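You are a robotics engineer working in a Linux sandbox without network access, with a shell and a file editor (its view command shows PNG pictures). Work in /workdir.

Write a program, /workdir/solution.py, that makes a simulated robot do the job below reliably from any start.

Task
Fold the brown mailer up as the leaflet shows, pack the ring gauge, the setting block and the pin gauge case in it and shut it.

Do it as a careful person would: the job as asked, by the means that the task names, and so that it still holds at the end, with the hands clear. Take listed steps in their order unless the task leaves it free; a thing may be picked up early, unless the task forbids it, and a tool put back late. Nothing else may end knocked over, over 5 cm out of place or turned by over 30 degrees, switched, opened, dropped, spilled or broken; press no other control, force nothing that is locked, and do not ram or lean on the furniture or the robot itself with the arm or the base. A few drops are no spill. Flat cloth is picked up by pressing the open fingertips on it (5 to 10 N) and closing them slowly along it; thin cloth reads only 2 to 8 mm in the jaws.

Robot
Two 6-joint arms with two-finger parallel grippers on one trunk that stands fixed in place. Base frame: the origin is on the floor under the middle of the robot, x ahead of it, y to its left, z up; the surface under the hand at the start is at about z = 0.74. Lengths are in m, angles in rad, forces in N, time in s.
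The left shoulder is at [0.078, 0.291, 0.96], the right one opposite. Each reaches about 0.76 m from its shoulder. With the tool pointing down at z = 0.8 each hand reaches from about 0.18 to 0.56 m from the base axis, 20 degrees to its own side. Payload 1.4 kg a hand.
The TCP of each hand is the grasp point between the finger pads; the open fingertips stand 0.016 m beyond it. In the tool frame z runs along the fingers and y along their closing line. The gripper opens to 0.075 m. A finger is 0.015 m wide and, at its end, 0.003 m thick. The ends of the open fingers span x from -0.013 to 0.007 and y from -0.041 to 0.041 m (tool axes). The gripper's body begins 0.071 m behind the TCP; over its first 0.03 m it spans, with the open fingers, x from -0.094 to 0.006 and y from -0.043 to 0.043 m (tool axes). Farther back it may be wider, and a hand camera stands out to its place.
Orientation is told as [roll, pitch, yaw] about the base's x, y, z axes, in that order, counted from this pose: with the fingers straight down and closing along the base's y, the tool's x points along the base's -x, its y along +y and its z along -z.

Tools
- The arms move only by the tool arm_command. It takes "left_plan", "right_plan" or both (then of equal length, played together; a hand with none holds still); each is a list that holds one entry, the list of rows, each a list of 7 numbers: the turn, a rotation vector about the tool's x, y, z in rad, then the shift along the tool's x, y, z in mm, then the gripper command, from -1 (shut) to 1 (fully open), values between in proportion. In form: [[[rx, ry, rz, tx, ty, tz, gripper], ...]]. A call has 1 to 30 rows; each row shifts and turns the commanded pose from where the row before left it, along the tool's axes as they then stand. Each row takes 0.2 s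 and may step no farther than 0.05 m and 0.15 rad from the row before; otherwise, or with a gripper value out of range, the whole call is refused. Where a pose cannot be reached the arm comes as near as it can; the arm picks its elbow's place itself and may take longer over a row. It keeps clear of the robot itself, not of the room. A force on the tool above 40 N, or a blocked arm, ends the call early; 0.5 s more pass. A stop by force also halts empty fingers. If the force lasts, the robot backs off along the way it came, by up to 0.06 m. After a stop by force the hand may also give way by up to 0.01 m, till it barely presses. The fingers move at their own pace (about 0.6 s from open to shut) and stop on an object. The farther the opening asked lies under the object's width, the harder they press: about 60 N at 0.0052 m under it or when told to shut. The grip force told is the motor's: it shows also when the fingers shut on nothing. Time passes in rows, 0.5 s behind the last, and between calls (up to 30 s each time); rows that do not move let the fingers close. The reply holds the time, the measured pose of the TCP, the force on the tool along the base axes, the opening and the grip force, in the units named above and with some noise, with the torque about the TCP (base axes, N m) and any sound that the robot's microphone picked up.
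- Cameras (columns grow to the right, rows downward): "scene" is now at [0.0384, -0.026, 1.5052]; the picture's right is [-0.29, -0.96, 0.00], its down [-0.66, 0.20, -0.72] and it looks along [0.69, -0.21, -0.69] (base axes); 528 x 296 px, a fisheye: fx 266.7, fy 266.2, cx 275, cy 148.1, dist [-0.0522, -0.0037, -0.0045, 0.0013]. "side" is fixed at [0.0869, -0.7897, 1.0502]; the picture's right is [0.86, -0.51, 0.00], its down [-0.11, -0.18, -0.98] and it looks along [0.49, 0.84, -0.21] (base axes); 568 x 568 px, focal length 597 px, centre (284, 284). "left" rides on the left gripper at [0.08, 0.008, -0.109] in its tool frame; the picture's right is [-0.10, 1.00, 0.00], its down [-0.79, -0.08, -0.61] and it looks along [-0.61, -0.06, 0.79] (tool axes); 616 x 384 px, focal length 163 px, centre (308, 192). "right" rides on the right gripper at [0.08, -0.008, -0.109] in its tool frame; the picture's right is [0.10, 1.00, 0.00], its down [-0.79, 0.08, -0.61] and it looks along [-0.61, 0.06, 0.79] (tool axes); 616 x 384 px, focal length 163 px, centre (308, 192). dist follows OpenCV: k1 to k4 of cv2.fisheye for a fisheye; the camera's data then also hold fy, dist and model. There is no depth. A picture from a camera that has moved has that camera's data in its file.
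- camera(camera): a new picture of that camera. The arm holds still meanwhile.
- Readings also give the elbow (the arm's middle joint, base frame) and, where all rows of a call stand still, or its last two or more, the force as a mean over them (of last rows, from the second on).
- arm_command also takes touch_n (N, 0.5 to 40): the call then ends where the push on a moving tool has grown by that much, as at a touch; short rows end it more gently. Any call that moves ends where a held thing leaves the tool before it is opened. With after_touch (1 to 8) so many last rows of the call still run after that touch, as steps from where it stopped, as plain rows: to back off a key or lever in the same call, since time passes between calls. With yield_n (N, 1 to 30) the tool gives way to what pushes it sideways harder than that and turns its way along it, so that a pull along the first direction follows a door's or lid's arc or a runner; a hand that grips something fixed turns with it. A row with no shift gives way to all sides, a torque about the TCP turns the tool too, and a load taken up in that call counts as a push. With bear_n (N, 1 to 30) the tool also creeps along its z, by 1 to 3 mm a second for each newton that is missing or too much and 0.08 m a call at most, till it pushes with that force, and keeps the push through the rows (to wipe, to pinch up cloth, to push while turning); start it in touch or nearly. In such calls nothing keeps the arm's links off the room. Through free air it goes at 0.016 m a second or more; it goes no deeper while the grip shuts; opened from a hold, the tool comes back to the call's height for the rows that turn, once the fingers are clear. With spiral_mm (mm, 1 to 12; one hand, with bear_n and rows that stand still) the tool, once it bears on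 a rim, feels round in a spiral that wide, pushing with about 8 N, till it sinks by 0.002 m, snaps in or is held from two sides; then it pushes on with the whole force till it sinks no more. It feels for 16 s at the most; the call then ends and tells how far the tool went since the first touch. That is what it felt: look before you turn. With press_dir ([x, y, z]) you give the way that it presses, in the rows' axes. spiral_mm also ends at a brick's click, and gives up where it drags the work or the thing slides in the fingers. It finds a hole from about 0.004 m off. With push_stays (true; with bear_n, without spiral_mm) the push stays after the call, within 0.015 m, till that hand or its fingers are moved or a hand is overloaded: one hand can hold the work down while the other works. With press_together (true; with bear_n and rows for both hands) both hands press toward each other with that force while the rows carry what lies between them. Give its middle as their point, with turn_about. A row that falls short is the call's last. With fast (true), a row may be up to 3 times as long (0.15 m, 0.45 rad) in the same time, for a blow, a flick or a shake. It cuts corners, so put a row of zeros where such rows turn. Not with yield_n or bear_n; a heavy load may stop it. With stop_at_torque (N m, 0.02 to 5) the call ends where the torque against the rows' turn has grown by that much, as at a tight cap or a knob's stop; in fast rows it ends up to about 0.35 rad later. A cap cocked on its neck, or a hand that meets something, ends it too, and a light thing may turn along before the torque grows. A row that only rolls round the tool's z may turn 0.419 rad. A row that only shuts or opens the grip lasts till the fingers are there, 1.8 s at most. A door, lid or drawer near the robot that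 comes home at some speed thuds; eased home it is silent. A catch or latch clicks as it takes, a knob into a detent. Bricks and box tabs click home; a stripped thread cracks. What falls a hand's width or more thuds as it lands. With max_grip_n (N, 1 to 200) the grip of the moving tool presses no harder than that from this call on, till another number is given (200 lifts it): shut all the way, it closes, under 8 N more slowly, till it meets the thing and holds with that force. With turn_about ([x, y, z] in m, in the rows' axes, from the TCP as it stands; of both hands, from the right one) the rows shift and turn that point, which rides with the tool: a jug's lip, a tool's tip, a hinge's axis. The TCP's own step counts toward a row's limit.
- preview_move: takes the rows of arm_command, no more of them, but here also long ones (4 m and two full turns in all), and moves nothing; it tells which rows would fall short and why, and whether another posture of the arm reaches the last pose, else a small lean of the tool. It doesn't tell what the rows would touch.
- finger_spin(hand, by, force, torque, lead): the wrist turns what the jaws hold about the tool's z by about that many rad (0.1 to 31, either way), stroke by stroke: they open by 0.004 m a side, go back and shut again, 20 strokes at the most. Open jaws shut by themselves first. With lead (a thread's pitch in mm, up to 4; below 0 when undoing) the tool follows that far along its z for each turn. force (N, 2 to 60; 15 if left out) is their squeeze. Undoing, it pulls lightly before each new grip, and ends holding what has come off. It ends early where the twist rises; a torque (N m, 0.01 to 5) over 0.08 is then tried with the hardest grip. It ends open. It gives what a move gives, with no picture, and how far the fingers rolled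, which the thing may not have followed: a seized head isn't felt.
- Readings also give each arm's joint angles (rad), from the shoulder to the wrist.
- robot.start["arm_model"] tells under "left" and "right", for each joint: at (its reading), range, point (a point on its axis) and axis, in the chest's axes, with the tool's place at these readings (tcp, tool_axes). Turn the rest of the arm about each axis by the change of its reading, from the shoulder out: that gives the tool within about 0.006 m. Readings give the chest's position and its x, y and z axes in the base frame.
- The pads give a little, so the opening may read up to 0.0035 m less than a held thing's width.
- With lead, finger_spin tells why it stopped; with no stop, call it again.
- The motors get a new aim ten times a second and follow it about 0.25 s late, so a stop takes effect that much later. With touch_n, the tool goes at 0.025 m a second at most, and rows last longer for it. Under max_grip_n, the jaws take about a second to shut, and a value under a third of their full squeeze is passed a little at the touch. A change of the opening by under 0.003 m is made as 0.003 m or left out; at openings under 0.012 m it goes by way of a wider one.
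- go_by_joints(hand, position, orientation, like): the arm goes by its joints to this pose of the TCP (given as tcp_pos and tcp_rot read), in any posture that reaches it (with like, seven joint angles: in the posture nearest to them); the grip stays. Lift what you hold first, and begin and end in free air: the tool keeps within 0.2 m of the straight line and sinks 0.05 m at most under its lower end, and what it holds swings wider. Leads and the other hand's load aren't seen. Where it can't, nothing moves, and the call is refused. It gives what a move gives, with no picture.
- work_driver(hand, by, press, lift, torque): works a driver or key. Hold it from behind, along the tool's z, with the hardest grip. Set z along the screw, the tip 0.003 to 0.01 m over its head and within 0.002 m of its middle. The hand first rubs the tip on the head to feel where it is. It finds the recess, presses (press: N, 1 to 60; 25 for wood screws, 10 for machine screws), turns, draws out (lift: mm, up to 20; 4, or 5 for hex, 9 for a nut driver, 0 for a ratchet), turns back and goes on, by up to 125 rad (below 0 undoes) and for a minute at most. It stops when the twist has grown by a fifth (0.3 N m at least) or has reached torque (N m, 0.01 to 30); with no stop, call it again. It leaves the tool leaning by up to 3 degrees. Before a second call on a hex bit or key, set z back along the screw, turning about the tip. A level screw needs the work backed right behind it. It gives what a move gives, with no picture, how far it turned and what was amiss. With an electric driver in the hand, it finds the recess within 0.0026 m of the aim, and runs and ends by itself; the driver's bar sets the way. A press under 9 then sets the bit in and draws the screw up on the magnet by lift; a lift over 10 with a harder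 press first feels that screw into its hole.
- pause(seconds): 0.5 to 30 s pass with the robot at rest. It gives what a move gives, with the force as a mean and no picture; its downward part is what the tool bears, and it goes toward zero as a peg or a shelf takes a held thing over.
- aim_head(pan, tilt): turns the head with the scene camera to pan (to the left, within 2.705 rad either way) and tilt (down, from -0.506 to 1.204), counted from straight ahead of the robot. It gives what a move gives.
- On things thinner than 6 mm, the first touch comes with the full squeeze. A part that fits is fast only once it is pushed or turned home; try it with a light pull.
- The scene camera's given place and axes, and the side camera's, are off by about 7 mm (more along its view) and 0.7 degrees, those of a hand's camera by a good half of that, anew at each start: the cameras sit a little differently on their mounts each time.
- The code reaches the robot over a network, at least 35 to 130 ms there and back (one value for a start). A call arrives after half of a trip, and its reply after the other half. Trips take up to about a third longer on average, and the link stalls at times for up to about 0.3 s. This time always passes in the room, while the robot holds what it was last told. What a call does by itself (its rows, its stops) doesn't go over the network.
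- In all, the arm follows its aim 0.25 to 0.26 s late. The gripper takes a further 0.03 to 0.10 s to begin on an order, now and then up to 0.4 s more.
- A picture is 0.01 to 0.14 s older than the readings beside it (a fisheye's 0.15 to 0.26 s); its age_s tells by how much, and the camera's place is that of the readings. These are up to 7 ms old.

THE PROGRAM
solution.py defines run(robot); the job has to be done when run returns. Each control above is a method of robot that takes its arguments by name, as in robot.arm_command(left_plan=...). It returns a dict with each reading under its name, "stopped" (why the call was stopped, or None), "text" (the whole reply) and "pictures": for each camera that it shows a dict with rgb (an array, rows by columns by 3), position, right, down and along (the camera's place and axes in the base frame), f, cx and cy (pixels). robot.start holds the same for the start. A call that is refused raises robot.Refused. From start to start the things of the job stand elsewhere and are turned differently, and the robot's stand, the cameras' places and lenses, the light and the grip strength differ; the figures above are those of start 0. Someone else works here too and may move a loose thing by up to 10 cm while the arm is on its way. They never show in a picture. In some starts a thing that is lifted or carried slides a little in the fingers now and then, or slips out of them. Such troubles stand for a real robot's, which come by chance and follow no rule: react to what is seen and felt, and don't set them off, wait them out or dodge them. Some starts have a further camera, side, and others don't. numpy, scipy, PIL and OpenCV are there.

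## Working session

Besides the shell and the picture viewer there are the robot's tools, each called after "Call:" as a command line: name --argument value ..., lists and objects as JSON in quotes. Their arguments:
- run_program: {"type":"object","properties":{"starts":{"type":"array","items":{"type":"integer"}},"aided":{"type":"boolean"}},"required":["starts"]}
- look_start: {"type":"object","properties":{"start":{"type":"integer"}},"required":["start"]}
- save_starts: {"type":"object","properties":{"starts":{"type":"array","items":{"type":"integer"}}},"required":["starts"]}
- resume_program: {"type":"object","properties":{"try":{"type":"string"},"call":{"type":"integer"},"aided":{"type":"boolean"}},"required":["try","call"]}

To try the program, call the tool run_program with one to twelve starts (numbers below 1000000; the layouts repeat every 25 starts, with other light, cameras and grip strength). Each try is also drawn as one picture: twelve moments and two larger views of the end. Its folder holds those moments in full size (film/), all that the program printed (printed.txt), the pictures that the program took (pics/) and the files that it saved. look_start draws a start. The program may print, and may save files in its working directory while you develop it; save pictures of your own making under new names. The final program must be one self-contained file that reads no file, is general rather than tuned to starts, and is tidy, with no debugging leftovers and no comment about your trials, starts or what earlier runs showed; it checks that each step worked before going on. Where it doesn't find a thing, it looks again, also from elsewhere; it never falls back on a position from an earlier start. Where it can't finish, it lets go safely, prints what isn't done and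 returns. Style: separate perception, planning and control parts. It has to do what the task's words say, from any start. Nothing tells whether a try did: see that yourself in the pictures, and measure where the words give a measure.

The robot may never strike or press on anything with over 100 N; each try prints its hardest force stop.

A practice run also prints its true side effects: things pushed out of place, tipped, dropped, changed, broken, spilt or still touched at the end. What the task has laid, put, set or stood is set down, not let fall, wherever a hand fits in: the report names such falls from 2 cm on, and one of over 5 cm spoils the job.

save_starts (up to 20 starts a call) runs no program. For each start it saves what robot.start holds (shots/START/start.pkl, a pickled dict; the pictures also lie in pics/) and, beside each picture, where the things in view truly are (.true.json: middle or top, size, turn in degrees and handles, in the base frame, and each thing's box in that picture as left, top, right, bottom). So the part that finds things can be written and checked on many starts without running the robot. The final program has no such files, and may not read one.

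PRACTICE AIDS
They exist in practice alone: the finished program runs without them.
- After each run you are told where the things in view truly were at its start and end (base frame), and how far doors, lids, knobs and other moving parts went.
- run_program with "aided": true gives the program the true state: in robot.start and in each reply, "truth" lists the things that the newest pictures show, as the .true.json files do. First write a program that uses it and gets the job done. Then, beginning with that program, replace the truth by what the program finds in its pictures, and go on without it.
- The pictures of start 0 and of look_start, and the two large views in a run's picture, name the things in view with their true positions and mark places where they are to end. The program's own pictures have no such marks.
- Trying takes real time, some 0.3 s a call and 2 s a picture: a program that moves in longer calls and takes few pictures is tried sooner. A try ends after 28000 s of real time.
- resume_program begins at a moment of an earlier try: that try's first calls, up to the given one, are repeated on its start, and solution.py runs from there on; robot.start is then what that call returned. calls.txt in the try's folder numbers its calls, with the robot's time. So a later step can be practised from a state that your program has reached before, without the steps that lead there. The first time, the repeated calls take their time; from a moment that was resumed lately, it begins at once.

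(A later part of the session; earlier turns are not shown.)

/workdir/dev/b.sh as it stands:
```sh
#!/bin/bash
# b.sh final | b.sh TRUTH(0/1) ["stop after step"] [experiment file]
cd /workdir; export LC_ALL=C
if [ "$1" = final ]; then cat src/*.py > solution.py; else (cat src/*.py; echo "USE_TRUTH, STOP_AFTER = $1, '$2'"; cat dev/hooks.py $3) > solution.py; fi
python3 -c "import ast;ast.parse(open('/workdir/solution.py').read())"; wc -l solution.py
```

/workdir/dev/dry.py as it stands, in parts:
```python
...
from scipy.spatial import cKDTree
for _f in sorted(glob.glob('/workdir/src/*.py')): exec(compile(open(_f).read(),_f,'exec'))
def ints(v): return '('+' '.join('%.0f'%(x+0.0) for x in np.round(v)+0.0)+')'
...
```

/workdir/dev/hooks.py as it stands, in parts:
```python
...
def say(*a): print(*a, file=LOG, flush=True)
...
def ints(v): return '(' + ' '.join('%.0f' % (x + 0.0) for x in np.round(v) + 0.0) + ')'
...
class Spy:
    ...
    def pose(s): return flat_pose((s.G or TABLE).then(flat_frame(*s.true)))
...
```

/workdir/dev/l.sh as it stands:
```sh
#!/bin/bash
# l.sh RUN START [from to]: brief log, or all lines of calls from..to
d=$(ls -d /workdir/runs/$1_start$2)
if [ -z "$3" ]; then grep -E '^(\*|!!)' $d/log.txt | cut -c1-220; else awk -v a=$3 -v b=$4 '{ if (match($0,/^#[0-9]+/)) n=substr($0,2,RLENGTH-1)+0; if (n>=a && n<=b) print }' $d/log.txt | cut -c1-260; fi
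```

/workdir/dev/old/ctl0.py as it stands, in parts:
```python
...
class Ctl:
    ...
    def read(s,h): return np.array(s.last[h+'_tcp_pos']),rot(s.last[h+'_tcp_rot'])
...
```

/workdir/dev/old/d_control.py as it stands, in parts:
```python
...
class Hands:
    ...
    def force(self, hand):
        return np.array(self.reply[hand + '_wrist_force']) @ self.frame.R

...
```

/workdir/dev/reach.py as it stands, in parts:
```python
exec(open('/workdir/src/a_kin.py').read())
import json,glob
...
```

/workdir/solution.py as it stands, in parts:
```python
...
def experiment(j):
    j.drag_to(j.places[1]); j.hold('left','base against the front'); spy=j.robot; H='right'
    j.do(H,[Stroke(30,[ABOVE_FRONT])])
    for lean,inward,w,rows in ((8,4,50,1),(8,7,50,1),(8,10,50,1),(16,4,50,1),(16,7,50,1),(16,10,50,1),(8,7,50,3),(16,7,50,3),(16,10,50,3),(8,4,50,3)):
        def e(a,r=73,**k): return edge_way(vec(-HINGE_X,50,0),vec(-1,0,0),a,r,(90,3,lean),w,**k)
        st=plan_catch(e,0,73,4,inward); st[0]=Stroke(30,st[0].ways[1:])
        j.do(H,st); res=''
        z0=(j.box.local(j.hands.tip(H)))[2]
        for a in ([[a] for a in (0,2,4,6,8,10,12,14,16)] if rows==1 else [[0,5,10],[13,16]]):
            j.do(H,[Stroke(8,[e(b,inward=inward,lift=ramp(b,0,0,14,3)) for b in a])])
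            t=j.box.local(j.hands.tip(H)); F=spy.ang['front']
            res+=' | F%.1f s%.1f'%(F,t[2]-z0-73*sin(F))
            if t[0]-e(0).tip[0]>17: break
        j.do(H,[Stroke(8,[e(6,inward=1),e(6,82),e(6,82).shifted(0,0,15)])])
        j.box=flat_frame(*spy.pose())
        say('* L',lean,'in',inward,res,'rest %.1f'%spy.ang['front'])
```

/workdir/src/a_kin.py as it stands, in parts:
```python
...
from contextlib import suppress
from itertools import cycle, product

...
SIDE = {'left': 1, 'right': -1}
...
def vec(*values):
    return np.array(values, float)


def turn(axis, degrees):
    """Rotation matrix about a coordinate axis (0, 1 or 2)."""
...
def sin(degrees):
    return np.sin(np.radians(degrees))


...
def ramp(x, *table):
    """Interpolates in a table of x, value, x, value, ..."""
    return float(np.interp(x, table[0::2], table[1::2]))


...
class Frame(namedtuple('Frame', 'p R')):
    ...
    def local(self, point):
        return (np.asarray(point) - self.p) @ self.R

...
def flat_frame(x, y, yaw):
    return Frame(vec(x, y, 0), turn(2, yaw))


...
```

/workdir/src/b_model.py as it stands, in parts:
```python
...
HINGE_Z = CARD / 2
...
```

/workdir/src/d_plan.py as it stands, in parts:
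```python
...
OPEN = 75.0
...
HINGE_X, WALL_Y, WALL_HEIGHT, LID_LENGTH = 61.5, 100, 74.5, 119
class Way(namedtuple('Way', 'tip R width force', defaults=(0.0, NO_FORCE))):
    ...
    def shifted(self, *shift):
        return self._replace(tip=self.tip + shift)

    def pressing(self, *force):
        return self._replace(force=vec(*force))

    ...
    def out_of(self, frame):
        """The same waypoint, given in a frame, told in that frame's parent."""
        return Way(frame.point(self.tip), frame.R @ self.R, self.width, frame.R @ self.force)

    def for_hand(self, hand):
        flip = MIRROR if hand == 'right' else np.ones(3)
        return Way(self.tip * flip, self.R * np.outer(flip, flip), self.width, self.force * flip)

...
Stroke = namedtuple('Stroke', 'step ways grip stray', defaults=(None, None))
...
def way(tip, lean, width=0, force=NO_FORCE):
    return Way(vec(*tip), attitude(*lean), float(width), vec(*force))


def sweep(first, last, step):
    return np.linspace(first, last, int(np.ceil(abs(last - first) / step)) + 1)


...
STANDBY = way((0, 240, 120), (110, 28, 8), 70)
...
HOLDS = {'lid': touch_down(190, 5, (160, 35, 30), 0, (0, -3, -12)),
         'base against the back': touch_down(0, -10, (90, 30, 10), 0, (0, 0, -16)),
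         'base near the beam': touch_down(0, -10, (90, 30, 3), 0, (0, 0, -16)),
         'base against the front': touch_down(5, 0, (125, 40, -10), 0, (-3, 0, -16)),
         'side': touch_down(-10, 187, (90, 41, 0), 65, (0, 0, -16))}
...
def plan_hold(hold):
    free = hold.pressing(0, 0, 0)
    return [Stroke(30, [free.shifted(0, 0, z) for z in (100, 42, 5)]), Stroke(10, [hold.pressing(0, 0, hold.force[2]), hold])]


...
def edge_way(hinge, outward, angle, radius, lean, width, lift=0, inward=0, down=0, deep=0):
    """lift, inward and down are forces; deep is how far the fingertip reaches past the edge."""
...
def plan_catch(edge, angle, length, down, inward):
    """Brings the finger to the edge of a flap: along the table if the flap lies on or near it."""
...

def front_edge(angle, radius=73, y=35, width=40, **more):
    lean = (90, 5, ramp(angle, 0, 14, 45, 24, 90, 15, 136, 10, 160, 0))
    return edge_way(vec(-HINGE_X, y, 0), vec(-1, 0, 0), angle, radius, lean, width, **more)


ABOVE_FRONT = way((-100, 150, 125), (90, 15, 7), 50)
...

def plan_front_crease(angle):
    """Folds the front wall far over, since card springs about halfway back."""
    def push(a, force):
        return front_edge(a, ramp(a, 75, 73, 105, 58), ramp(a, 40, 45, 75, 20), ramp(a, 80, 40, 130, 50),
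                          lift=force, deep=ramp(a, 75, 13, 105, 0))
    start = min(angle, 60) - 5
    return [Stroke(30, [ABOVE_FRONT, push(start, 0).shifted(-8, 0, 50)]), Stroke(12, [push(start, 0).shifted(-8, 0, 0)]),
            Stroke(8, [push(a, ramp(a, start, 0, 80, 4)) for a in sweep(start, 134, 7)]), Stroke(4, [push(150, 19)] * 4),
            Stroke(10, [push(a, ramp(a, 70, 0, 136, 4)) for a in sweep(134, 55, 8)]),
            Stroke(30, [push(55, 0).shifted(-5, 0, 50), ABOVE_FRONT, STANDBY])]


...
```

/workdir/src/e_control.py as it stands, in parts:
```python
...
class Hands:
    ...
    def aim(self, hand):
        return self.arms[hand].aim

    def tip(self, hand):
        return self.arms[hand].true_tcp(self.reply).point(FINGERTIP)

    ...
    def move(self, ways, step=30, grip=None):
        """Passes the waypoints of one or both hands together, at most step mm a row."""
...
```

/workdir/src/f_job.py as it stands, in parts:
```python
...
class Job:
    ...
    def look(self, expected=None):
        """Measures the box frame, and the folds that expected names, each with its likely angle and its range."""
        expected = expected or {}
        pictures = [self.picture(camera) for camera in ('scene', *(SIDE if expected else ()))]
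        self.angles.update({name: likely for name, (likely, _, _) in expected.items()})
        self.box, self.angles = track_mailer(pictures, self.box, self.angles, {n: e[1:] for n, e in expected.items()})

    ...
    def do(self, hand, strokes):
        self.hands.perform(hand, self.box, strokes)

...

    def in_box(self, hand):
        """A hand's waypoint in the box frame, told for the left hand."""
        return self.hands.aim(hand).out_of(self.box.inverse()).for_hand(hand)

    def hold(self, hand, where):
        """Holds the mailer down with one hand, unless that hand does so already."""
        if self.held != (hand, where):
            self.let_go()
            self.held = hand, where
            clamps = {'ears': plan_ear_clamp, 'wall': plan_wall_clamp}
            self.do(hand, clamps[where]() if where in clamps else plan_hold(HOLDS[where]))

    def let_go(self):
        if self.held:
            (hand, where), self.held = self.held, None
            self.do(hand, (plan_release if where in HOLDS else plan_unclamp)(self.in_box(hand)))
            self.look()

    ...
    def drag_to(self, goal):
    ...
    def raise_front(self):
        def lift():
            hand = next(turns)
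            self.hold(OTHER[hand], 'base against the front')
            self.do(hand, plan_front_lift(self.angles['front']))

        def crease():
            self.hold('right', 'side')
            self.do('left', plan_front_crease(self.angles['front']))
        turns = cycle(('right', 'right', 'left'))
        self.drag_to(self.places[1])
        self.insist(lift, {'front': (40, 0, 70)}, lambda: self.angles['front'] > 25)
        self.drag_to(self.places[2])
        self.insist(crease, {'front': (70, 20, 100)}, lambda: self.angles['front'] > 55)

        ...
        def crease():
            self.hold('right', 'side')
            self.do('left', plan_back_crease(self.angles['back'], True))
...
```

Call:
resume_program --try "077_start0" --call 142 --aided true

```text
start 0: the program ran to its end; ended at 381 s after 100 calls; force stops 0; side effects: mailer is still touched; picture: runs/088_start0/film.png
truly, at the start (base frame, m): brown mailer middle [0.406, -0.03, 0.741], turned -68.0 degrees; ring gauge middle [0.526, 0.323, 0.748], turned -11.0 degrees; brown mailer inside top [0.409, -0.029, 0.743], turned -68.0 degrees; setting block middle [0.338, 0.319, 0.748], turned -43.0 degrees; pin gauge case middle [0.623, -0.304, 0.748], turned 59.0 degrees; brown mailer front wall middle [0.315, -0.067, 0.741], turned to 0.0 degrees (shut 90.0, open 0.0); brown mailer right front ear middle [0.364, -0.185, 0.741], turned to -0.0 degrees (shut 90.0, open 0.0); brown mailer left inner wall middle [0.323, 0.172, 0.741], turned to 0.0 degrees (shut 90.0, open 0.0); brown mailer left wall top middle [0.338, 0.136, 0.741], turned to 0.0 degrees (shut 90.0, open 0.0); brown mailer right outer wall middle [0.459, -0.16, 0.741], turned to -0.0 degrees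 (shut 90.0, open 0.0); brown mailer left front ear middle [0.268, 0.051, 0.741], turned to -0.0 degrees (shut 90.0, open 0.0); brown mailer left outer wall middle [0.353, 0.099, 0.741], turned to 0.0 degrees (shut 90.0, open 0.0); brown mailer right wall top middle [0.474, -0.197, 0.741], turned to 0.0 degrees (shut 90.0, open 0.0); brown mailer back wall middle [0.496, 0.007, 0.741], turned to -0.0 degrees (shut 90.0, open 0.0); brown mailer left back ear middle [0.447, 0.124, 0.741], turned to 0.0 degrees (shut 90.0, open 0.0); brown mailer right inner wall middle [0.488, -0.233, 0.741], turned to 0.0 degrees (shut 90.0, open 0.0)
truly, at the end (base frame, m): brown mailer middle [0.409, 0.003, 0.741], turned -87.0 degrees; ring gauge middle [0.565, 0.336, 0.748], turned -9.0 degrees; brown mailer inside top [0.413, 0.003, 0.743], turned -87.0 degrees; setting block middle [0.36, 0.375, 0.748], turned 15.0 degrees; pin gauge case middle [0.623, -0.304, 0.748], turned 59.0 degrees; brown mailer front wall middle [0.312, -0.002, 0.742], turned to 0.1 degrees (shut 90.0, open 0.0); brown mailer back wall middle [0.493, 0.007, 0.77], turned to 52.0 degrees (shut 90.0, open 0.0); brown mailer right front ear middle [0.319, -0.129, 0.742], turned to 1.0 degrees (shut 90.0, open 0.0); brown mailer left outer wall middle [0.402, 0.143, 0.742], turned to 0.2 degrees (shut 90.0, open 0.0); brown mailer left back ear middle [0.486, 0.134, 0.769], turned to 0.0 degrees (shut 90.0, open 0.0); brown mailer left front ear middle [0.307, 0.126, 0.742], turned to 0.0 degrees (shut 90.0, open 0.0); brown mailer right outer wall middle [0.416, -0.137, 0.742], turned to 0.0 degrees (shut 90.0, open 0.0); brown mailer right back ear middle [0.499, -0.12, 0.769], turned to -1.2 degrees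 (shut 90.0, open 0.0); brown mailer lid middle [0.552, 0.01, 0.846], turned to 0.3 degrees (shut 90.0, open 0.0); brown mailer left wall top middle [0.401, 0.183, 0.742], turned to 0.1 degrees (shut 90.0, open 0.0); brown mailer right wall top middle [0.418, -0.177, 0.742], turned to 0.0 degrees (shut 90.0, open 0.0)
truly, parts that move: brown mailer front wall turns from 90 (shut) to 0 (open) degrees: 0 at the start, 0 to 11.7 on the way, 0.1 at the end; brown mailer right front ear turns from 90 (shut) to 0 (open) degrees: -0 at the start, -0 to 1.3 on the way, 1 at the end; brown mailer left inner wall turns from 90 (shut) to 0 (open) degrees: 0 at the start, -0.1 to 0 on the way, -0.1 at the end; brown mailer left wall top turns from 90 (shut) to 0 (open) degrees: 0 at the start, 0 to 0.2 on the way, 0.1 at the end; brown mailer right outer wall turns from 90 (shut) to 0 (open) degrees: -0 at the start, -0 to 0.1 on the way, 0 at the end; brown mailer left front ear turns from 90 (shut) to 0 (open) degrees: -0 at the start, -0 to -0 on the way, 0 at the end; brown mailer left outer wall turns from 90 (shut) to 0 (open) degrees: 0 at the start, 0 to 0.3 on the way, 0.2 at the end; brown mailer right wall top turns from 90 (shut) to 0 (open) degrees: 0 at the start, -0.8 to 0.1 on the way, 0 at the end
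DONE
```

```bash
cd /workdir; grep '^\* [LP]\|^!!' runs/088_start0/log.txt
```

```text
* L 8 in 4  | F0.0 s0.4 | F0.0 s0.8 | F0.3 s1.5 | F3.1 s1.6 | F4.6 s1.6 | F4.0 s5.7 | F0.2 s24.0 rest 0.1
* L 8 in 7  | F0.1 s-0.0 | F0.1 s0.6 | F0.5 s1.1 | F2.0 s1.0 | F3.9 s1.1 | F6.7 s1.2 | F8.6 s1.2 | F9.9 s1.2 | F11.0 s1.6 rest 0.0
* L 8 in 10  | F0.0 s0.3 | F0.8 s1.0 | F0.9 s1.2 | F2.2 s1.7 | F4.1 s1.4 | F6.3 s1.7 | F7.6 s1.5 | F0.0 s35.6 rest 0.0
* L 16 in 4  | F0.0 s-0.2 | F0.0 s0.5 | F0.7 s0.7 | F2.7 s1.3 | F4.9 s1.0 | F0.5 s15.1 | F0.5 s22.7 rest 0.5
* L 16 in 7  | F0.4 s-0.1 | F0.4 s0.5 | F0.8 s1.2 | F2.9 s0.9 | F5.0 s0.9 | F6.8 s0.8 | F8.9 s1.1 | F9.7 s1.3 | F0.0 s32.6 rest 0.0
* L 16 in 10  | F0.0 s0.3 | F0.0 s0.9 | F0.3 s1.2 | F2.9 s1.2 | F5.2 s1.0 | F6.5 s1.2 | F9.1 s1.5 | F10.5 s1.1 | F11.7 s1.0 rest 0.1
* L 8 in 7  | F5.7 s1.2 | F10.8 s2.2 rest 0.0
* L 16 in 7  | F4.9 s1.0 | F0.0 s25.6 rest 0.0
* L 16 in 10  | F5.4 s1.4 | F10.6 s1.6 rest 0.0
* L 8 in 4  | F0.3 s11.9 | F0.3 s29.8 rest 0.1
* PRINT DONE
```

```bash
cd /workdir; cat > /tmp/x.py <<'EOF'
def experiment(j):
    j.drag_to(j.places[1]); j.hold('left','base against the front'); spy=j.robot; H='right'
    j.do(H,[Stroke(30,[ABOVE_FRONT])]); hold=j.hands.aim('left')
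    for lean,inward,w in ((14,13,50),(14,15,50),(8,15,50),(14,17,50),(20,15,50)):
        def e(a,r=73,**k): return edge_way(vec(-HINGE_X,50,0),vec(-1,0,0),a,r,(90,3,lean),w,**k)
        def both(ways,step):
            j.hands.move({H:[x.for_hand(H).out_of(j.box) for x in ways],'left':[hold.pressing(-2-0.3*x.force[0],0,-16-0.4*x.force[0]) for x in ways]},step)
        st=plan_catch(e,0,73,4,7); st[0]=Stroke(30,st[0].ways[1:])
        j.do(H,st); res=''
        both([e(0,inward=inward,down=3),e(0,inward=inward)],5)
        z0=(j.box.local(j.hands.tip(H)))[2]
        for a in ([3,6,9,12],[15,18,21],[24,27,30],[33,36]):
            both([e(b,inward=inward,lift=ramp(b,0,0,14,3.5,36,5)) for b in a],8)
            t=j.box.local(j.hands.tip(H)); F=spy.ang['front']
            res+=' | F%.1f s%.1f'%(F,t[2]-z0-73*sin(F))+ints(j.hands.reply['left_wrist_force'])
            if F<3: break
        both([e(14,inward=5,lift=1),e(14,inward=1),e(14,82),e(14,82).shifted(0,0,15)],8)
        j.box=flat_frame(*spy.pose())
        say('* L',lean,'in',inward,res,'rest %.1f'%spy.ang['front'],ints(spy.pose()))
        if spy.ang['front']>3: break
EOF
dev/b.sh 1 "" /tmp/x.py
```

```text
1882 solution.py
```

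Call:
resume_program --try "077_start0" --call 142 --aided true

```text
start 0: the program ran to its end; ended at 294 s after 28 calls; force stops 1, the hardest at 40 N; side effects: none; picture: runs/089_start0/film.png
truly, at the start (base frame, m): brown mailer middle [0.406, -0.03, 0.741], turned -68.0 degrees; ring gauge middle [0.526, 0.323, 0.748], turned -11.0 degrees; brown mailer inside top [0.409, -0.029, 0.743], turned -68.0 degrees; setting block middle [0.338, 0.319, 0.748], turned -43.0 degrees; pin gauge case middle [0.623, -0.304, 0.748], turned 59.0 degrees; brown mailer front wall middle [0.315, -0.067, 0.741], turned to 0.0 degrees (shut 90.0, open 0.0); brown mailer right front ear middle [0.364, -0.185, 0.741], turned to -0.0 degrees (shut 90.0, open 0.0); brown mailer left inner wall middle [0.323, 0.172, 0.741], turned to 0.0 degrees (shut 90.0, open 0.0); brown mailer left wall top middle [0.338, 0.136, 0.741], turned to 0.0 degrees (shut 90.0, open 0.0); brown mailer right outer wall middle [0.459, -0.16, 0.741], turned to -0.0 degrees (shut 90.0, open 0.0); brown mailer left front ear middle [0.268, 0.051, 0.741], turned to -0.0 degrees (shut 90.0, open 0.0); brown mailer left outer wall middle [0.353, 0.099, 0.741], turned to 0.0 degrees (shut 90.0, open 0.0); brown mailer right wall top middle [0.474, -0.197, 0.741], turned to 0.0 degrees (shut 90.0, open 0.0); brown mailer back wall middle [0.496, 0.007, 0.741], turned to -0.0 degrees (shut 90.0, open 0.0); brown mailer left back ear middle [0.447, 0.124, 0.741], turned to 0.0 degrees (shut 90.0, open 0.0); brown mailer right inner wall middle [0.488, -0.233, 0.741], turned to 0.0 degrees (shut 90.0, open 0.0)
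truly, at the end (base frame, m): brown mailer middle [0.412, 0.004, 0.741], turned -88.0 degrees; ring gauge middle [0.565, 0.336, 0.748], turned -9.0 degrees; brown mailer inside top [0.416, 0.004, 0.743], turned -88.0 degrees; setting block middle [0.36, 0.375, 0.748], turned 15.0 degrees; pin gauge case middle [0.623, -0.304, 0.748], turned 59.0 degrees; brown mailer right inner wall middle [0.419, -0.215, 0.742], turned to 0.4 degrees (shut 90.0, open 0.0); brown mailer left inner wall middle [0.405, 0.223, 0.742], turned to -0.1 degrees (shut 90.0, open 0.0); brown mailer right wall top middle [0.417, -0.176, 0.742], turned to -0.0 degrees (shut 90.0, open 0.0); brown mailer left wall top middle [0.406, 0.184, 0.742], turned to 0.1 degrees (shut 90.0, open 0.0); brown mailer right outer wall middle [0.416, -0.136, 0.742], turned to 0.1 degrees (shut 90.0, open 0.0); brown mailer left outer wall middle [0.407, 0.144, 0.742], turned to 0.2 degrees (shut 90.0, open 0.0); brown mailer right back ear middle [0.499, -0.121, 0.769], turned to -1.3 degrees (shut 90.0, open 0.0); brown mailer left back ear middle [0.491, 0.134, 0.769], turned to 0.0 degrees (shut 90.0, open 0.0); brown mailer left lid wing middle [0.543, 0.125, 0.853], turned to 22.3 degrees (shut 90.0, open 0.0); brown mailer right front ear middle [0.319, -0.127, 0.742], turned to 1.1 degrees (shut 90.0, open 0.0); brown mailer right lid wing middle [0.559, -0.111, 0.846], turned to -1.2 degrees (shut 90.0, open 0.0)
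truly, parts that move: brown mailer front wall turns from 90 (shut) to 0 (open) degrees: 0 at the start, 0 to 0.2 on the way, 0.2 at the end; brown mailer right front ear turns from 90 (shut) to 0 (open) degrees: -0 at the start, -0 to 1.3 on the way, 1.1 at the end; brown mailer left inner wall turns from 90 (shut) to 0 (open) degrees: 0 at the start, -0.1 to 0 on the way, -0.1 at the end; brown mailer left wall top turns from 90 (shut) to 0 (open) degrees: 0 at the start, 0 to 0.2 on the way, 0.1 at the end; brown mailer right outer wall turns from 90 (shut) to 0 (open) degrees: -0 at the start, -0 to 0.2 on the way, 0.1 at the end; brown mailer left front ear turns from 90 (shut) to 0 (open) degrees: -0 at the start, -0 to -0 on the way, 0 at the end; brown mailer left outer wall turns from 90 (shut) to 0 (open) degrees: 0 at the start, 0 to 0.3 on the way, 0.2 at the end; brown mailer right wall top turns from 90 (shut) to 0 (open) degrees: 0 at the start, -0.8 to 0.1 on the way, -0 at the end
Could not experiment: a move fell short: stopped in row 4 (left hand): the force on the tool passed its limit at 40 N (the readings are from after the stop); the commanded pose is now the measured one
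```

```bash
cd /workdir; grep '^\* [LP]\|^!!' runs/089_start0/log.txt
```

```text
!! #161 ['stopped in row 4 (left hand): the force on the tool passed its limit at 40 N (the readings are from after the stop); the commanded pose is n']
* PRINT Could not experiment: a move fell short: stopped in row 4 (left hand): the force on the tool passed its limit at 40 N (the readings are from after the stop); the commanded pose is now the measured one
```

```bash
cd /workdir; dev/l.sh 089 0 154 170; grep -h -B1 'passed its limit' runs/08[0-8]_*/log.txt runs/07[5-9]_*/log.txt | cut -c1-200
```

```text
#155 | l13 (5 0 12) e(-5 1 -3) F(-2 1 2) w0   >> B=52 Lid=0
#156 | l7 (5 0 7) e(-8 3 -2) F(2 3 20) w0
#157 | r5 (-100 -150 125) e(-1 1 0) F(3 2 0) w50
#158 | r6 (-118 -50 14) e(1 3 1) F(-1 -3 2) w50
#159 | r14 (-110 -50 6) e(3 4 5) F(-9 -2 5) w50
#160 | l4 (5 0 7) e(-11 5 -4) F(5 3 24) w0 | r4 (-110 -50 6) e(6 3 6) F(-13 -2 3) w51
#161 | l4 (5 0 7) e(-8 0 3) F(0 1 2) w0 a(-1 3 1) | r4 (-109 -50 22) e(1 4 -1) F(0 0 1) w50   >> box=(404 -1 1)
!! #161 ['stopped in row 4 (left hand): the force on the tool passed its limit at 40 N (the readings are from after the stop); the commanded pose is n']
* PRINT Could not experiment: a move fell short: stopped in row 4 (left hand): the force on the tool passed its limit at 40 N (the readings are from after the stop); the commanded pose is now the measured one
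#165 | l2 (-3 0 10) e(-3 -1 3) F(-1 0 1) w12   >> box=(405 -1 1)
#166 | l11 (6 30 120) e(-1 -2 2) F(0 0 -1) w12
#167 | r2 (-107 -47 21) e(0 0 0) F(-2 -1 0) w62
#168 | r9 (-117 -50 120) e(0 1 1) F(0 0 -2) w62
#169 | l8 (0 240 120) e(-1 0 -1) F(1 0 -2) w70
#170 | r8 (0 -240 120) e(0 -2 -2) F(-4 0 -1) w71
* end 170 F=0 B=52 Lfe=0 Lbe=0 Lo=0 Lt=0 Li=-0 Rfe=1 Ro=0 Rt=-0 Ri=0 Lw=22 Rbe=-1 Lid=0 T=0 Rw=-1
#259 | l14 (-114 47 9) e(-6 3 1) F(0 0 0) w44
!! #259 ['stopped in row 11 (left hand): the force on the tool passed its limit at 40 N (the readings are from after the stop); the commanded pose is ']
* PRINT Could not experiment: a move fell short: stopped in row 11 (left hand): the force on the tool passed its limit at 40 N (the readings are from after the stop); the commanded pose is now the mea
--
#108 | l30 (77 70 136) e(123 23 -122) F(0 0 1) w0   >> B=0 Lw=32 Lid=0 Rfe=1 box=(243 -8 -8)
!! #108 ['stops so far: 1, the hardest at 40 N', 'stopped in row 2 (right hand): the force on the tool passed its limit at 40 N (the readings are from after the stop); the commanded pose is ']
* PRINT Trying again: a move fell short: stopped in row 2 (right hand): the force on the tool passed its limit at 40 N (the readings are from after the stop); the commanded pose is now the measured on
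--
#121 | l9 (200 122 7) e(0 42 2) F(1 0 -1) w0   >> box=(379 5 0)
!! #121 ['stops so far: 1, the hardest at 40 N', 'stopped in row 6 (left hand): the force on the tool passed its limit at 40 N (the readings are from after the stop); the commanded pose is n']
* PRINT Trying again: a move fell short: stopped in row 6 (left hand): the force on the tool passed its limit at 40 N (the readings are from after the stop); the commanded pose is now the measured one
--
#208 | l7 (-123 35 14) e(-1 1 -3) F(0 0 1) w40
!! #208 ['stops so far: 2, the hardest at 40 N', 'stopped in row 7 (left hand): the force on the tool passed its limit at 40 N (the readings are from after the stop); the commanded pose is n']
* PRINT Trying again: a move fell short: stopped in row 7 (left hand): the force on the tool passed its limit at 40 N (the readings are from after the stop); the commanded pose is now the measured one
```

```bash
cd /workdir; cat > dev/ed.py <<'EOF'
def sub(f,a,b,n=1):
    f='/workdir/src/'+f; s=open(f).read(); assert s.count(a)>=1,(f,a); open(f,'w').write(s.replace(a,b) if n==0 else s.replace(a,b,n))
def between(f,a,b,new):
    f='/workdir/src/'+f; s=open(f).read(); i=s.index(a); j=s.index(b,i+1) if b else len(s); open(f,'w').write(s[:i]+new+s[j:])
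P,P2,C,J='d_plan.py','d_plan2.py','e_control.py','f_job.py'
EOF
PYTHONPATH=dev python3 - <<'EOF'
from ed import *
between(P,'def front_edge(','def plan_front_crease','''def front_edge(angle, radius, y, width, out=5, **more):
    lean = (90, out, ramp(angle, 20, 22, 45, 24, 90, 15, 136, 10, 160, 0))
    return edge_way(vec(-HINGE_X, y, 0), vec(-1, 0, 0), angle, radius, lean, width, **more)


ABOVE_FRONT = way((-100, 150, 125), (90, 15, 7), 50)


def under_front(angle, radius=73, **forces):
    return front_edge(angle, radius, 60, ramp(angle, 20, OPEN, 50, 42), 10, deep=ramp(angle, 35, 20, 70, 14), **forces)


def plan_front_wait():
    waiting = under_front(18).shifted(-20, 0, 0)
    return [Stroke(30, [ABOVE_FRONT, waiting.shifted(0, 0, 70), waiting.shifted(0, 0, 20)]), Stroke(10, [waiting])]


def on_lid(angle):
    return way(vec(HINGE_X, 30, HINGE_Z) + turn(1, -angle) @ vec(140, 0, 5.5), (110, 22, 22))


def plan_rock(back, front):
    """Presses the raised lid back a little: the blank rocks on the back wall's foot, and its front leaves the table."""
    return [Stroke(30, [way((40, 150, 160), (110, 25, 15)), on_lid(back + 12)]), Stroke(6, [on_lid(back - ramp(front, 3, 9, 20, 2))])]


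def plan_front_lift():
    rise = [under_front(a, inward=ramp(a, 30, 4, 55, 4, 80, 0), lift=ramp(a, 30, 3.5, 70, 4.5)) for a in sweep(18, 85, 5)]
    return [Stroke(7, rise), Stroke(10, [under_front(70), under_front(55), under_front(42), under_front(42, 84), under_front(48, 110)]),
            Stroke(30, [ABOVE_FRONT, STANDBY])]


''')
between(J,'''        def lift():
            hand = next''','''        def crease():''','''        def lift():
            back, hold = self.angles['back'], HOLDS['base against the front']
            self.let_go()
            self.do('right', plan_front_wait())
            self.do('left', plan_rock(back, self.angles['front']))
            self.do('right', [Stroke(5, [under_front(18)])])
            self.do('left', [Stroke(5, [on_lid(back + 8)])] + plan_hold(hold)[:1])
            self.held = 'left', 'base against the front'
            self.each({'left': [hold], 'right': [under_front(18, inward=4, lift=3.5)]}, 10)
            self.do('right', plan_front_lift())

''')
sub(J,"        turns = cycle(('right', 'right', 'left'))\n","")
sub('a_kin.py','from itertools import cycle, product','from itertools import product')
sub(J,"{'front': (40, 0, 70)}, lambda: self.angles['front'] > 25)","{'front': (40, 0, 70), 'back': (52, 25, 80)}, lambda: self.angles['front'] > 22)")
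sub(J,'''    def in_box(self''','''    def each(self, ways, step):
        """Moves both hands together, each through its own waypoints in the box frame."""
        self.hands.move({hand: [way.for_hand(hand).out_of(self.box) for way in ways[hand]] for hand in SIDE}, step)

    def in_box(self''')
EOF
dev/b.sh 1 "stand the end walls upright"
```

```text
1877 solution.py
```

Call:
resume_program --try "077_start0" --call 142 --aided true

```text
start 0: the program ran to its end; ended at 430 s after 99 calls; force stops 0; side effects: none; picture: runs/090_start0/film.png
truly, at the start (base frame, m): brown mailer middle [0.406, -0.03, 0.741], turned -68.0 degrees; ring gauge middle [0.526, 0.323, 0.748], turned -11.0 degrees; brown mailer inside top [0.409, -0.029, 0.743], turned -68.0 degrees; setting block middle [0.338, 0.319, 0.748], turned -43.0 degrees; pin gauge case middle [0.623, -0.304, 0.748], turned 59.0 degrees; brown mailer front wall middle [0.315, -0.067, 0.741], turned to 0.0 degrees (shut 90.0, open 0.0); brown mailer right front ear middle [0.364, -0.185, 0.741], turned to -0.0 degrees (shut 90.0, open 0.0); brown mailer left inner wall middle [0.323, 0.172, 0.741], turned to 0.0 degrees (shut 90.0, open 0.0); brown mailer left wall top middle [0.338, 0.136, 0.741], turned to 0.0 degrees (shut 90.0, open 0.0); brown mailer right outer wall middle [0.459, -0.16, 0.741], turned to -0.0 degrees (shut 90.0, open 0.0); brown mailer left front ear middle [0.268, 0.051, 0.741], turned to -0.0 degrees (shut 90.0, open 0.0); brown mailer left outer wall middle [0.353, 0.099, 0.741], turned to 0.0 degrees (shut 90.0, open 0.0); brown mailer right wall top middle [0.474, -0.197, 0.741], turned to 0.0 degrees (shut 90.0, open 0.0); brown mailer back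 wall middle [0.496, 0.007, 0.741], turned to -0.0 degrees (shut 90.0, open 0.0); brown mailer left back ear middle [0.447, 0.124, 0.741], turned to 0.0 degrees (shut 90.0, open 0.0); brown mailer right inner wall middle [0.488, -0.233, 0.741], turned to 0.0 degrees (shut 90.0, open 0.0)
truly, at the end (base frame, m): brown mailer middle [0.419, 0.006, 0.741], turned -86.0 degrees; ring gauge middle [0.565, 0.336, 0.748], turned -9.0 degrees; brown mailer inside top [0.423, 0.006, 0.743], turned -86.0 degrees; setting block middle [0.36, 0.375, 0.748], turned 15.0 degrees; pin gauge case middle [0.623, -0.304, 0.748], turned 59.0 degrees; brown mailer right inner wall middle [0.435, -0.213, 0.742], turned to 0.3 degrees (shut 90.0, open 0.0); brown mailer left inner wall middle [0.403, 0.224, 0.742], turned to -0.1 degrees (shut 90.0, open 0.0); brown mailer right wall top middle [0.432, -0.173, 0.742], turned to -0.0 degrees (shut 90.0, open 0.0); brown mailer left wall top middle [0.405, 0.185, 0.742], turned to 0.1 degrees (shut 90.0, open 0.0); brown mailer right outer wall middle [0.429, -0.134, 0.742], turned to 0.0 degrees (shut 90.0, open 0.0); brown mailer left outer wall middle [0.408, 0.146, 0.742], turned to 0.2 degrees (shut 90.0, open 0.0); brown mailer right back ear middle [0.514, -0.115, 0.766], turned to -1.1 degrees (shut 90.0, open 0.0); brown mailer left back ear middle [0.495, 0.14, 0.767], turned to 0.0 degrees (shut 90.0, open 0.0); brown mailer right front ear middle [0.332, -0.128, 0.742], turned to 1.0 degrees (shut 90.0, open 0.0); brown mailer left front ear middle [0.313, 0.126, 0.742], turned to 0.3 degrees (shut 90.0, open 0.0); brown mailer left lid wing middle [0.556, 0.134, 0.844], turned to 22.3 degrees (shut 90.0, open 0.0)
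truly, parts that move: brown mailer front wall turns from 90 (shut) to 0 (open) degrees: 0 at the start, 0 to 0.8 on the way, 0.8 at the end; brown mailer right front ear turns from 90 (shut) to 0 (open) degrees: -0 at the start, -0 to 1.3 on the way, 1 at the end; brown mailer left inner wall turns from 90 (shut) to 0 (open) degrees: 0 at the start, -0.1 to 0 on the way, -0.1 at the end; brown mailer left wall top turns from 90 (shut) to 0 (open) degrees: 0 at the start, 0 to 0.2 on the way, 0.1 at the end; brown mailer right outer wall turns from 90 (shut) to 0 (open) degrees: -0 at the start, -0 to 0.3 on the way, 0 at the end; brown mailer left front ear turns from 90 (shut) to 0 (open) degrees: -0 at the start, -0 to 0.3 on the way, 0.3 at the end; brown mailer left outer wall turns from 90 (shut) to 0 (open) degrees: 0 at the start, 0 to 0.4 on the way, 0.2 at the end; brown mailer right wall top turns from 90 (shut) to 0 (open) degrees: 0 at the start, -0.8 to 0.1 on the way, -0 at the end
Could not raise the front wall: 5 tries did not do it, front at 1, back at 46
```

```bash
cd /workdir; dev/l.sh 090 0; dev/l.sh 090 0 155 185 | cut -c1-200
```

```text
* restored /workdir/runs/077_start0/marks.pkl 3
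* == raise the front wall (resume at 142; 0 s real)
* look #145 1s box (380 -1 1) err(1 0 0)
* look #149 1s box (399 -1 1) err(3 1 0)
* look #152 1s box (400 -1 1) err(4 1 -1)
* look #166 2s box (401 -1 1) err(0 2 0) F=9/0 B=50/49
* look #169 1s box (401 -1 1) err(2 1 0)
* look #183 2s box (404 0 2) err(-2 1 -1) F=13/0 B=48/48
* look #186 1s box (404 -1 2) err(4 0 0)
* look #200 2s box (404 0 2) err(1 1 0) F=7/0 B=48/47
* look #203 1s box (404 0 2) err(4 0 0)
* look #217 2s box (408 0 3) err(1 1 -1) F=11/0 B=47/46
* look #220 1s box (408 0 3) err(2 2 -1)
* look #234 2s box (411 1 3) err(0 1 0) F=10/1 B=47/46
* PRINT Could not raise the front wall: 5 tries did not do it, front at 1, back at 46
* end 241 F=1 B=46 Lfe=0 Lbe=0 Lo=0 Lt=0 Li=-0 Rfe=1 Ro=0 Rt=-0 Ri=0 Lw=22 Rbe=-1 Lid=0 T=0 Rw=-1
#155 | l9 (111 30 132) e(-1 1 -2) F(-5 4 -2) w0   >> B=52 Lid=0
#156 | l9 (155 30 106) e(-2 1 0) F(-4 2 0) w0   >> B=49
#157 | r4 (-89 -59 19) e(-22 -3 -4) F(-7 -2 9) w75 a(-1 5 1)
#158 | l9 (120 30 129) e(-1 1 -4) F(3 -2 1) w0
#159 | l11 (5 0 12) e(-4 3 -2) F(-2 0 2) w0
#160 | l6 (5 0 7) e(-9 5 -2) F(1 2 20) w0 | r6 (-89 -59 19) e(24 11 15) F(-2 -2 1) w75 a(2 -5 -1)   >> box=(401 -1 1)
#161 | r15 (-44 -59 66) e(29 8 14) F(-3 -2 0) w42 a(2 -6 -1)
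#162 | r11 (-108 -59 76) e(-3 -2 0) F(2 3 -2) w44
#163 | r9 (0 -240 120) e(-2 0 -2) F(-5 1 -1) w70
* look #166 2s box (401 -1 1) err(0 2 0) F=9/0 B=50/49
#167 | l10 (4 0 57) e(-2 1 1) F(0 0 -1) w0
#168 | l11 (0 240 120) e(-2 0 -3) F(5 1 0) w70
* look #169 1s box (401 -1 1) err(2 1 0)
#170 | r11 (-109 -59 39) e(-4 -2 -2) F(0 0 2) w75
#171 | r2 (-109 -59 19) e(-4 -1 -1) F(-2 -1 6) w75
#172 | l10 (125 30 126) e(-4 1 -3) F(-6 4 -1) w0
#173 | l9 (165 30 95) e(-3 1 -1) F(-5 2 -1) w0   >> B=48 box=(401 -1 1)t6
#174 | r4 (-89 -59 19) e(-17 -2 -3) F(-6 -2 8) w75 a(0 4 1)
#175 | l9 (133 30 122) e(-2 1 -5) F(4 -1 0) w0   >> B=47 box=(401 -1 1)
#176 | l11 (5 0 12) e(-3 1 -1) F(-2 0 1) w0
#177 | l6 (5 0 7) e(-7 3 -2) F(1 2 20) w0 | r6 (-89 -59 19) e(-5 0 -1) F(-7 -1 3) w75   >> box=(403 0 1)
#178 | r15 (-44 -59 66) e(29 8 14) F(-2 -2 0) w42 a(2 -6 -1)   >> B=48 box=(404 0 2)
#179 | r11 (-108 -59 76) e(-4 -2 -3) F(2 0 -2) w44
#180 | r9 (0 -240 120) e(-2 0 -2) F(-5 0 -1) w70
* look #183 2s box (404 0 2) err(-2 1 -1) F=13/0 B=48/48
#184 | l10 (2 -1 57) e(-1 1 0) F(-2 1 0) w0   >> box=(404 -1 2)
#185 | l11 (0 240 120) e(-4 0 0) F(2 0 0) w70
* look #186 1s box (404 -1 2) err(4 0 0)
```

```bash
cd /workdir; PYTHONPATH=dev python3 - <<'EOF'
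from ed import *
sub(P,"ramp(angle, 20, OPEN, 50, 42), 10, deep=ramp(angle, 35, 20, 70, 14)","ramp(angle, 25, OPEN, 50, 42), 10, deep=ramp(angle, 35, 19, 70, 14)")
sub(P,"under_front(18)","under_front(24)",0); sub(P,"sweep(18, 85, 5)","sweep(24, 85, 5)")
sub(P,"ramp(front, 3, 9, 20, 2)","ramp(front, 8, 14, 22, 9)")
sub(P,"waiting = under_front(24).shifted(-20, 0, 0)","waiting = under_front(24).shifted(-24, 0, 0)")
sub(J,"under_front(18","under_front(24",0)
sub(J,'''            back, hold = self.angles['back'], HOLDS['base against the front']
            self.let_go()
''','''            self.let_go()
            self.look({'back': (52, 25, 80)})
            back, hold = self.angles['back'], HOLDS['base against the front']
''')
sub(J,"{'front': (40, 0, 70), 'back': (52, 25, 80)}","{'front': (40, 0, 70)}")
EOF
dev/b.sh 1 "stand the end walls upright"
```

```text
1878 solution.py
```

Call:
resume_program --try "077_start0" --call 142 --aided true

```text
start 0: the program ran to its end; ended at 535 s after 168 calls; force stops 0; side effects: none; picture: runs/091_start0/film.png
truly, at the start (base frame, m): brown mailer middle [0.406, -0.03, 0.741], turned -68.0 degrees; ring gauge middle [0.526, 0.323, 0.748], turned -11.0 degrees; brown mailer inside top [0.409, -0.029, 0.743], turned -68.0 degrees; setting block middle [0.338, 0.319, 0.748], turned -43.0 degrees; pin gauge case middle [0.623, -0.304, 0.748], turned 59.0 degrees; brown mailer front wall middle [0.315, -0.067, 0.741], turned to 0.0 degrees (shut 90.0, open 0.0); brown mailer right front ear middle [0.364, -0.185, 0.741], turned to -0.0 degrees (shut 90.0, open 0.0); brown mailer left inner wall middle [0.323, 0.172, 0.741], turned to 0.0 degrees (shut 90.0, open 0.0); brown mailer left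 wall top middle [0.338, 0.136, 0.741], turned to 0.0 degrees (shut 90.0, open 0.0); brown mailer right outer wall middle [0.459, -0.16, 0.741], turned to -0.0 degrees (shut 90.0, open 0.0); brown mailer left front ear middle [0.268, 0.051, 0.741], turned to -0.0 degrees (shut 90.0, open 0.0); brown mailer left outer wall middle [0.353, 0.099, 0.741], turned to 0.0 degrees (shut 90.0, open 0.0); brown mailer right wall top middle [0.474, -0.197, 0.741], turned to 0.0 degrees (shut 90.0, open 0.0); brown mailer back wall middle [0.496, 0.007, 0.741], turned to -0.0 degrees (shut 90.0, open 0.0); brown mailer left back ear middle [0.447, 0.124, 0.741], turned to 0.0 degrees (shut 90.0, open 0.0); brown mailer right inner wall middle [0.488, -0.233, 0.741], turned to 0.0 degrees (shut 90.0, open 0.0)
truly, at the end (base frame, m): brown mailer middle [0.438, -0.035, 0.742], turned -107.0 degrees; ring gauge middle [0.565, 0.336, 0.748], turned -9.0 degrees; brown mailer inside top [0.442, -0.036, 0.743], turned -107.0 degrees; setting block middle [0.36, 0.375, 0.748], turned 15.0 degrees; pin gauge case middle [0.623, -0.304, 0.748], turned 59.0 degrees; brown mailer left front ear middle [0.407, 0.107, 0.775], turned to -5.5 degrees (shut 90.0, open 0.0); brown mailer left outer wall middle [0.479, 0.099, 0.742], turned to 0.8 degrees (shut 90.0, open 0.0); brown mailer left wall top middle [0.49, 0.137, 0.743], turned to -0.8 degrees (shut 90.0, open 0.0); brown mailer right inner wall middle [0.374, -0.245, 0.743], turned to 1.1 degrees (shut 90.0, open 0.0); brown mailer left back ear middle [0.562, 0.06, 0.761], turned to -1.5 degrees (shut 90.0, open 0.0); brown mailer right wall top middle [0.386, -0.207, 0.742], turned to 1.0 degrees (shut 90.0, open 0.0); brown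 mailer left inner wall middle [0.502, 0.174, 0.742], turned to -0.8 degrees (shut 90.0, open 0.0); brown mailer right front ear middle [0.333, -0.137, 0.775], turned to -6.1 degrees (shut 90.0, open 0.0); brown mailer right outer wall middle [0.397, -0.169, 0.742], turned to -0.0 degrees (shut 90.0, open 0.0); brown mailer left lid wing middle [0.628, 0.028, 0.828], turned to 31.1 degrees (shut 90.0, open 0.0); brown mailer front wall middle [0.372, -0.015, 0.777], turned to 78.8 degrees (shut 90.0, open 0.0)
truly, parts that move: brown mailer front wall turns from 90 (shut) to 0 (open) degrees: 0 at the start, 0 to 144.8 on the way, 78.8 at the end; brown mailer right front ear turns from 90 (shut) to 0 (open) degrees: -0 at the start, -15.5 to 1.3 on the way, -6.1 at the end; brown mailer left inner wall turns from 90 (shut) to 0 (open) degrees: 0 at the start, -0.8 to 0.1 on the way, -0.8 at the end; brown mailer left wall top turns from 90 (shut) to 0 (open) degrees: 0 at the start, -0.8 to 0.3 on the way, -0.8 at the end; brown mailer right outer wall turns from 90 (shut) to 0 (open) degrees: -0 at the start, -0 to 3.3 on the way, -0 at the end; brown mailer left front ear turns from 90 (shut) to 0 (open) degrees: -0 at the start, -15.4 to -0 on the way, -5.5 at the end; brown mailer left outer wall turns from 90 (shut) to 0 (open) degrees: 0 at the start, -0.2 to 0.8 on the way, 0.8 at the end; brown mailer right wall top turns from 90 (shut) to 0 (open) degrees: 0 at the start, -0.8 to 1 on the way, 1 at the end
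Trying again: a move fell short: out of reach
Trying again: a move fell short: out of reach
Trying again: a move fell short: out of reach
Trying again: a move fell short: out of reach
Trying again: a move fell short: stopped in row 30 (left hand): the arm was blocked (hand on something outside); the commanded pose is now the measured one
Could not crease the back wall: 5 tries did not do it, back at 33, lid at 10
```

```bash
cd /workdir; dev/l.sh 091 0; dev/l.sh 091 0 155 170 | cut -c1-200
```

```text
* restored /workdir/runs/077_start0/marks.pkl 3
* == raise the front wall (resume at 142; 0 s real)
* look #145 1s box (380 -1 1) err(1 0 0)
* look #149 1s box (399 -1 1) err(3 1 0)
* look #152 1s box (400 -1 1) err(4 1 -1)
* look #155 2s box (400 -1 1) err(3 0 0) B=54/60?
* look #169 2s box (413 0 3) err(0 1 0) F=37/34
* look #172 1s box (413 0 3) err(1 0 0)
* look #176 1s box (398 -1 2) err(2 2 0)
* look #178 1s box (379 0 1) err(2 -1 0)
* look #181 1s box (379 0 1) err(2 0 0)
* look #192 2s box (424 -13 -12) err(1 -1 0) F=67/50
* look #201 2s box (424 -13 -12) err(1 1 -1) F=77/79?
* == crease the back wall (resume at 201; 103 s real)
!! #211 ['left hand out of reach, approached as far as the arm can: row 5 (row 5: joint 4 at its end (1 is at the shoulder); short by 0.017 m and 0.01']
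* PRINT Trying again: a move fell short: out of reach
!! #215 ['left hand out of reach, approached as far as the arm can: row 1 (row 1: joint 4 at its end (1 is at the shoulder); short by 0.006 m and 0.0 ']
!! #220 ['left hand out of reach, approached as far as the arm can: row 2 (row 2: joint 4 at its end (1 is at the shoulder); short by 0.008 m and 0.05']
* look #226 2s box (425 -12 -12) err(0 0 0) B=38/37? Lid=0/-1?
!! #229 ['left hand out of reach, approached as far as the arm can: row 1 (row 1: joint 4 at its end (1 is at the shoulder); short by 0.012 m and 0.03']
* PRINT Trying again: a move fell short: out of reach
!! #233 ['left hand out of reach, approached as far as the arm can: row 1 (row 1: joint 4 at its end (1 is at the shoulder); short by 0.007 m and 0.0 ']
* look #242 2s box (426 -12 -12) err(1 1 0) B=39/37? Lid=-3/-1?
!! #254 ['left hand out of reach, approached as far as the arm can: row 5 (row 5: joint 4 at its end (1 is at the shoulder); short by 0.018 m and 0.01']
* PRINT Trying again: a move fell short: out of reach
!! #258 ['left hand out of reach, approached as far as the arm can: row 1 (row 1: joint 4 at its end (1 is at the shoulder); short by 0.008 m and 0.01']
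!! #263 ['left hand out of reach, approached as far as the arm can: row 2 (row 2: joint 4 at its end (1 is at the shoulder); short by 0.013 m and 0.12']
* look #269 2s box (426 -11 -12) err(2 1 0) B=34/34? Lid=-1/-2?
!! #272 ['left hand out of reach, approached as far as the arm can: row 1 (row 1: joint 4 at its end (1 is at the shoulder); short by 0.01 m and 0.017']
* PRINT Trying again: a move fell short: out of reach
!! #276 ['left hand out of reach, approached as far as the arm can: row 2 (row 2: joint 4 at its end (1 is at the shoulder); short by 0.012 m and 0.01']
* look #285 2s box (428 -11 -11) err(1 0 0) B=35/34? Lid=-1/-2?
!! #290 ['stopped in row 30 (left hand): the arm was blocked (hand on something outside); the commanded pose is now the measured one']
* PRINT Trying again: a move fell short: stopped in row 30 (left hand): the arm was blocked (hand on something outside); the commanded pose is now the measured one
!! #297 ['left hand out of reach, approached as far as the arm can: row 2 (row 2: joint 4 at its end (1 is at the shoulder); short by 0.012 m and 0.10']
* look #303 2s box (430 -41 -18) err(1 -1 0) B=33/35? Lid=10/-1?
* PRINT Could not crease the back wall: 5 tries did not do it, back at 33, lid at 10
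!! #307 ['left hand out of reach, approached as far as the arm can: row 2 (row 2: joint 4 at its end (1 is at the shoulder); short by 0.01 m and 0.105']
* end 310 F=79 B=35 Lfe=-6 Lbe=-2 Lo=1 Lt=-1 Li=-1 Rfe=-6 Ro=-0 Rt=1 Ri=1 Lw=31 Rbe=1 Lid=-1 T=0 Rw=-1
#156 | r11 (-110 -59 48) e(-5 -2 -3) F(0 0 3) w75
#157 | r2 (-110 -59 28) e(-5 -2 -3) F(0 0 2) w75
#158 | l9 (113 30 132) e(-1 1 -3) F(-4 4 -1) w0   >> B=52 Lid=0
#159 | l11 (165 30 96) e(-3 0 -1) F(-4 2 -1) w0   >> B=49 box=(401 -1 1)t6
#160 | r5 (-86 -59 28) e(1 2 -3) F(-2 -1 0) w75   >> B=48 box=(409 0 1)t6
#161 | l11 (122 30 128) e(-1 1 -4) F(3 -1 0) w0
#162 | l11 (5 0 12) e(-2 1 2) F(0 0 3) w0   >> F=2 box=(410 0 1)t4
#163 | l6 (5 0 7) e(-6 2 -2) F(1 2 20) w0 | r6 (-86 -59 28) e(3 1 -2) F(-4 0 -2) w75   >> F=10 box=(410 0 2)
#164 | r14 (-44 -59 66) e(1 -2 2) F(-5 -2 2) w42   >> F=73 box=(413 0 3)
#165 | r11 (-108 -59 76) e(-3 -3 -3) F(1 -1 -2) w44   >> F=34
#166 | r9 (0 -240 120) e(0 0 -2) F(-4 2 -1) w70
* look #169 2s box (413 0 3) err(0 1 0) F=37/34
#170 | l10 (-8 0 57) e(2 0 1) F(1 0 -2) w0
```

```bash
cd /workdir; dev/l.sh 091 0 181 212 | cut -c1-200; ls dev/old
```

```text
#182 | r9 (-10 -187 12) e(-2 2 -4) F(-1 0 2) w67
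#183 | r7 (-10 -187 7) e(-5 0 -3) F(1 -3 20) w66
#184 | l9 (-110 45 82) e(-1 -3 -1) F(-1 3 0) w39   >> Ri=1
#185 | l5 (-110 45 32) e(-3 2 -2) F(0 0 2) w39
#186 | l25 (3 20 47) e(-11 4 5) F(-7 3 5) w50   >> F=86 Rt=-1 box=(404 -5 -6)
#187 | l9 (14 20 31) e(7 7 -25) F(-7 3 4) w50   >> F=96 Rt=0 Ri=0 box=(424 -13 -12)
#188 | l19 (-80 34 56) e(-2 0 -3) F(2 -1 -1) w41   >> F=50
#189 | l11 (0 240 120) e(-3 0 -3) F(-4 -1 -2) w70
* look #192 2s box (424 -13 -12) err(1 -1 0) F=67/50
#193 | l10 (-98 41 98) e(-2 -1 -3) F(0 2 0) w40
#194 | l5 (-98 41 48) e(-4 1 -4) F(0 0 3) w40
#195 | l20 (3 20 47) e(3 2 3) F(-3 2 3) w51   >> F=134 Rfe=0
#196 | l9 (14 20 31) e(3 2 6) F(-8 2 18) w52   >> F=145 Lfe=-15 Rfe=-16
#197 | l19 (-80 34 56) e(-3 0 -4) F(1 -2 0) w41   >> F=79 Lfe=-6 Rfe=-6 box=(424 -13 -13)
#198 | l11 (0 240 120) e(-4 1 -2) F(-6 0 -1) w70   >> box=(424 -13 -12)
* look #201 2s box (424 -13 -12) err(1 1 -1) F=77/79?
* == crease the back wall (resume at 201; 103 s real)
#202 | l15 (173 205 80) e(-108 -25 -5) F(-4 -1 2) w0
#203 | l9 (173 70 80) e(-62 6 -3) F(-1 2 2) w0   >> B=30 Lw=39 Lid=-1 box=(425 -13 -13)t1
#204 | l30 (14 30 159) e(-9 -1 -7) F(5 0 0) w0   >> B=37 Lw=27 box=(425 -13 -13)
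#205 | l7 (-31 30 138) e(-8 1 -9) F(5 0 -2) w0
#206 | l24 (24 20 44) e(-30 6 -15) F(-4 3 0) w0 a(2 6 0)
#207 | l9 (14 20 34) e(-64 15 -26) F(6 -2 12) w0 a(5 13 1)   >> box=(423 -13 -12)
#208 | l6 (21 20 41) e(-26 8 -17) F(2 -2 0) w0 a(3 6 0)
#209 | l13 (-36 20 122) e(-10 2 -9) F(3 -1 -1) w0
#210 | l18 (126 60 130) e(-32 1 -2) F(1 0 1) w0
#211 | l20 (0 240 120) e(51 -71 -5) F(0 0 1) w0 a(-38 53 48)
!! #211 ['left hand out of reach, approached as far as the arm can: row 5 (row 5: joint 4 at its end (1 is at the shoulder); short by 0.017 m and 0.01']
* PRINT Trying again: a move fell short: out of reach
ctl0.py
ctl1.py
d_control.py
dry.py
exp1.py
exp10.py
exp11.py
exp12.py
exp13.py
exp14.py
exp15.py
exp16.py
exp17.py
exp18.py
exp19.py
exp2.py
exp20.py
exp21.py
exp22.py
exp23.py
exp24.py
exp25.py
exp26.py
exp3.py
exp4.py
exp5.py
exp6.py
exp7.py
exp8.py
exp9.py
exp_cal.py
exp_ear.py
exp_flap.py
exp_walls.py
hooks.py
lib2.py
s2.py
s_.py
```

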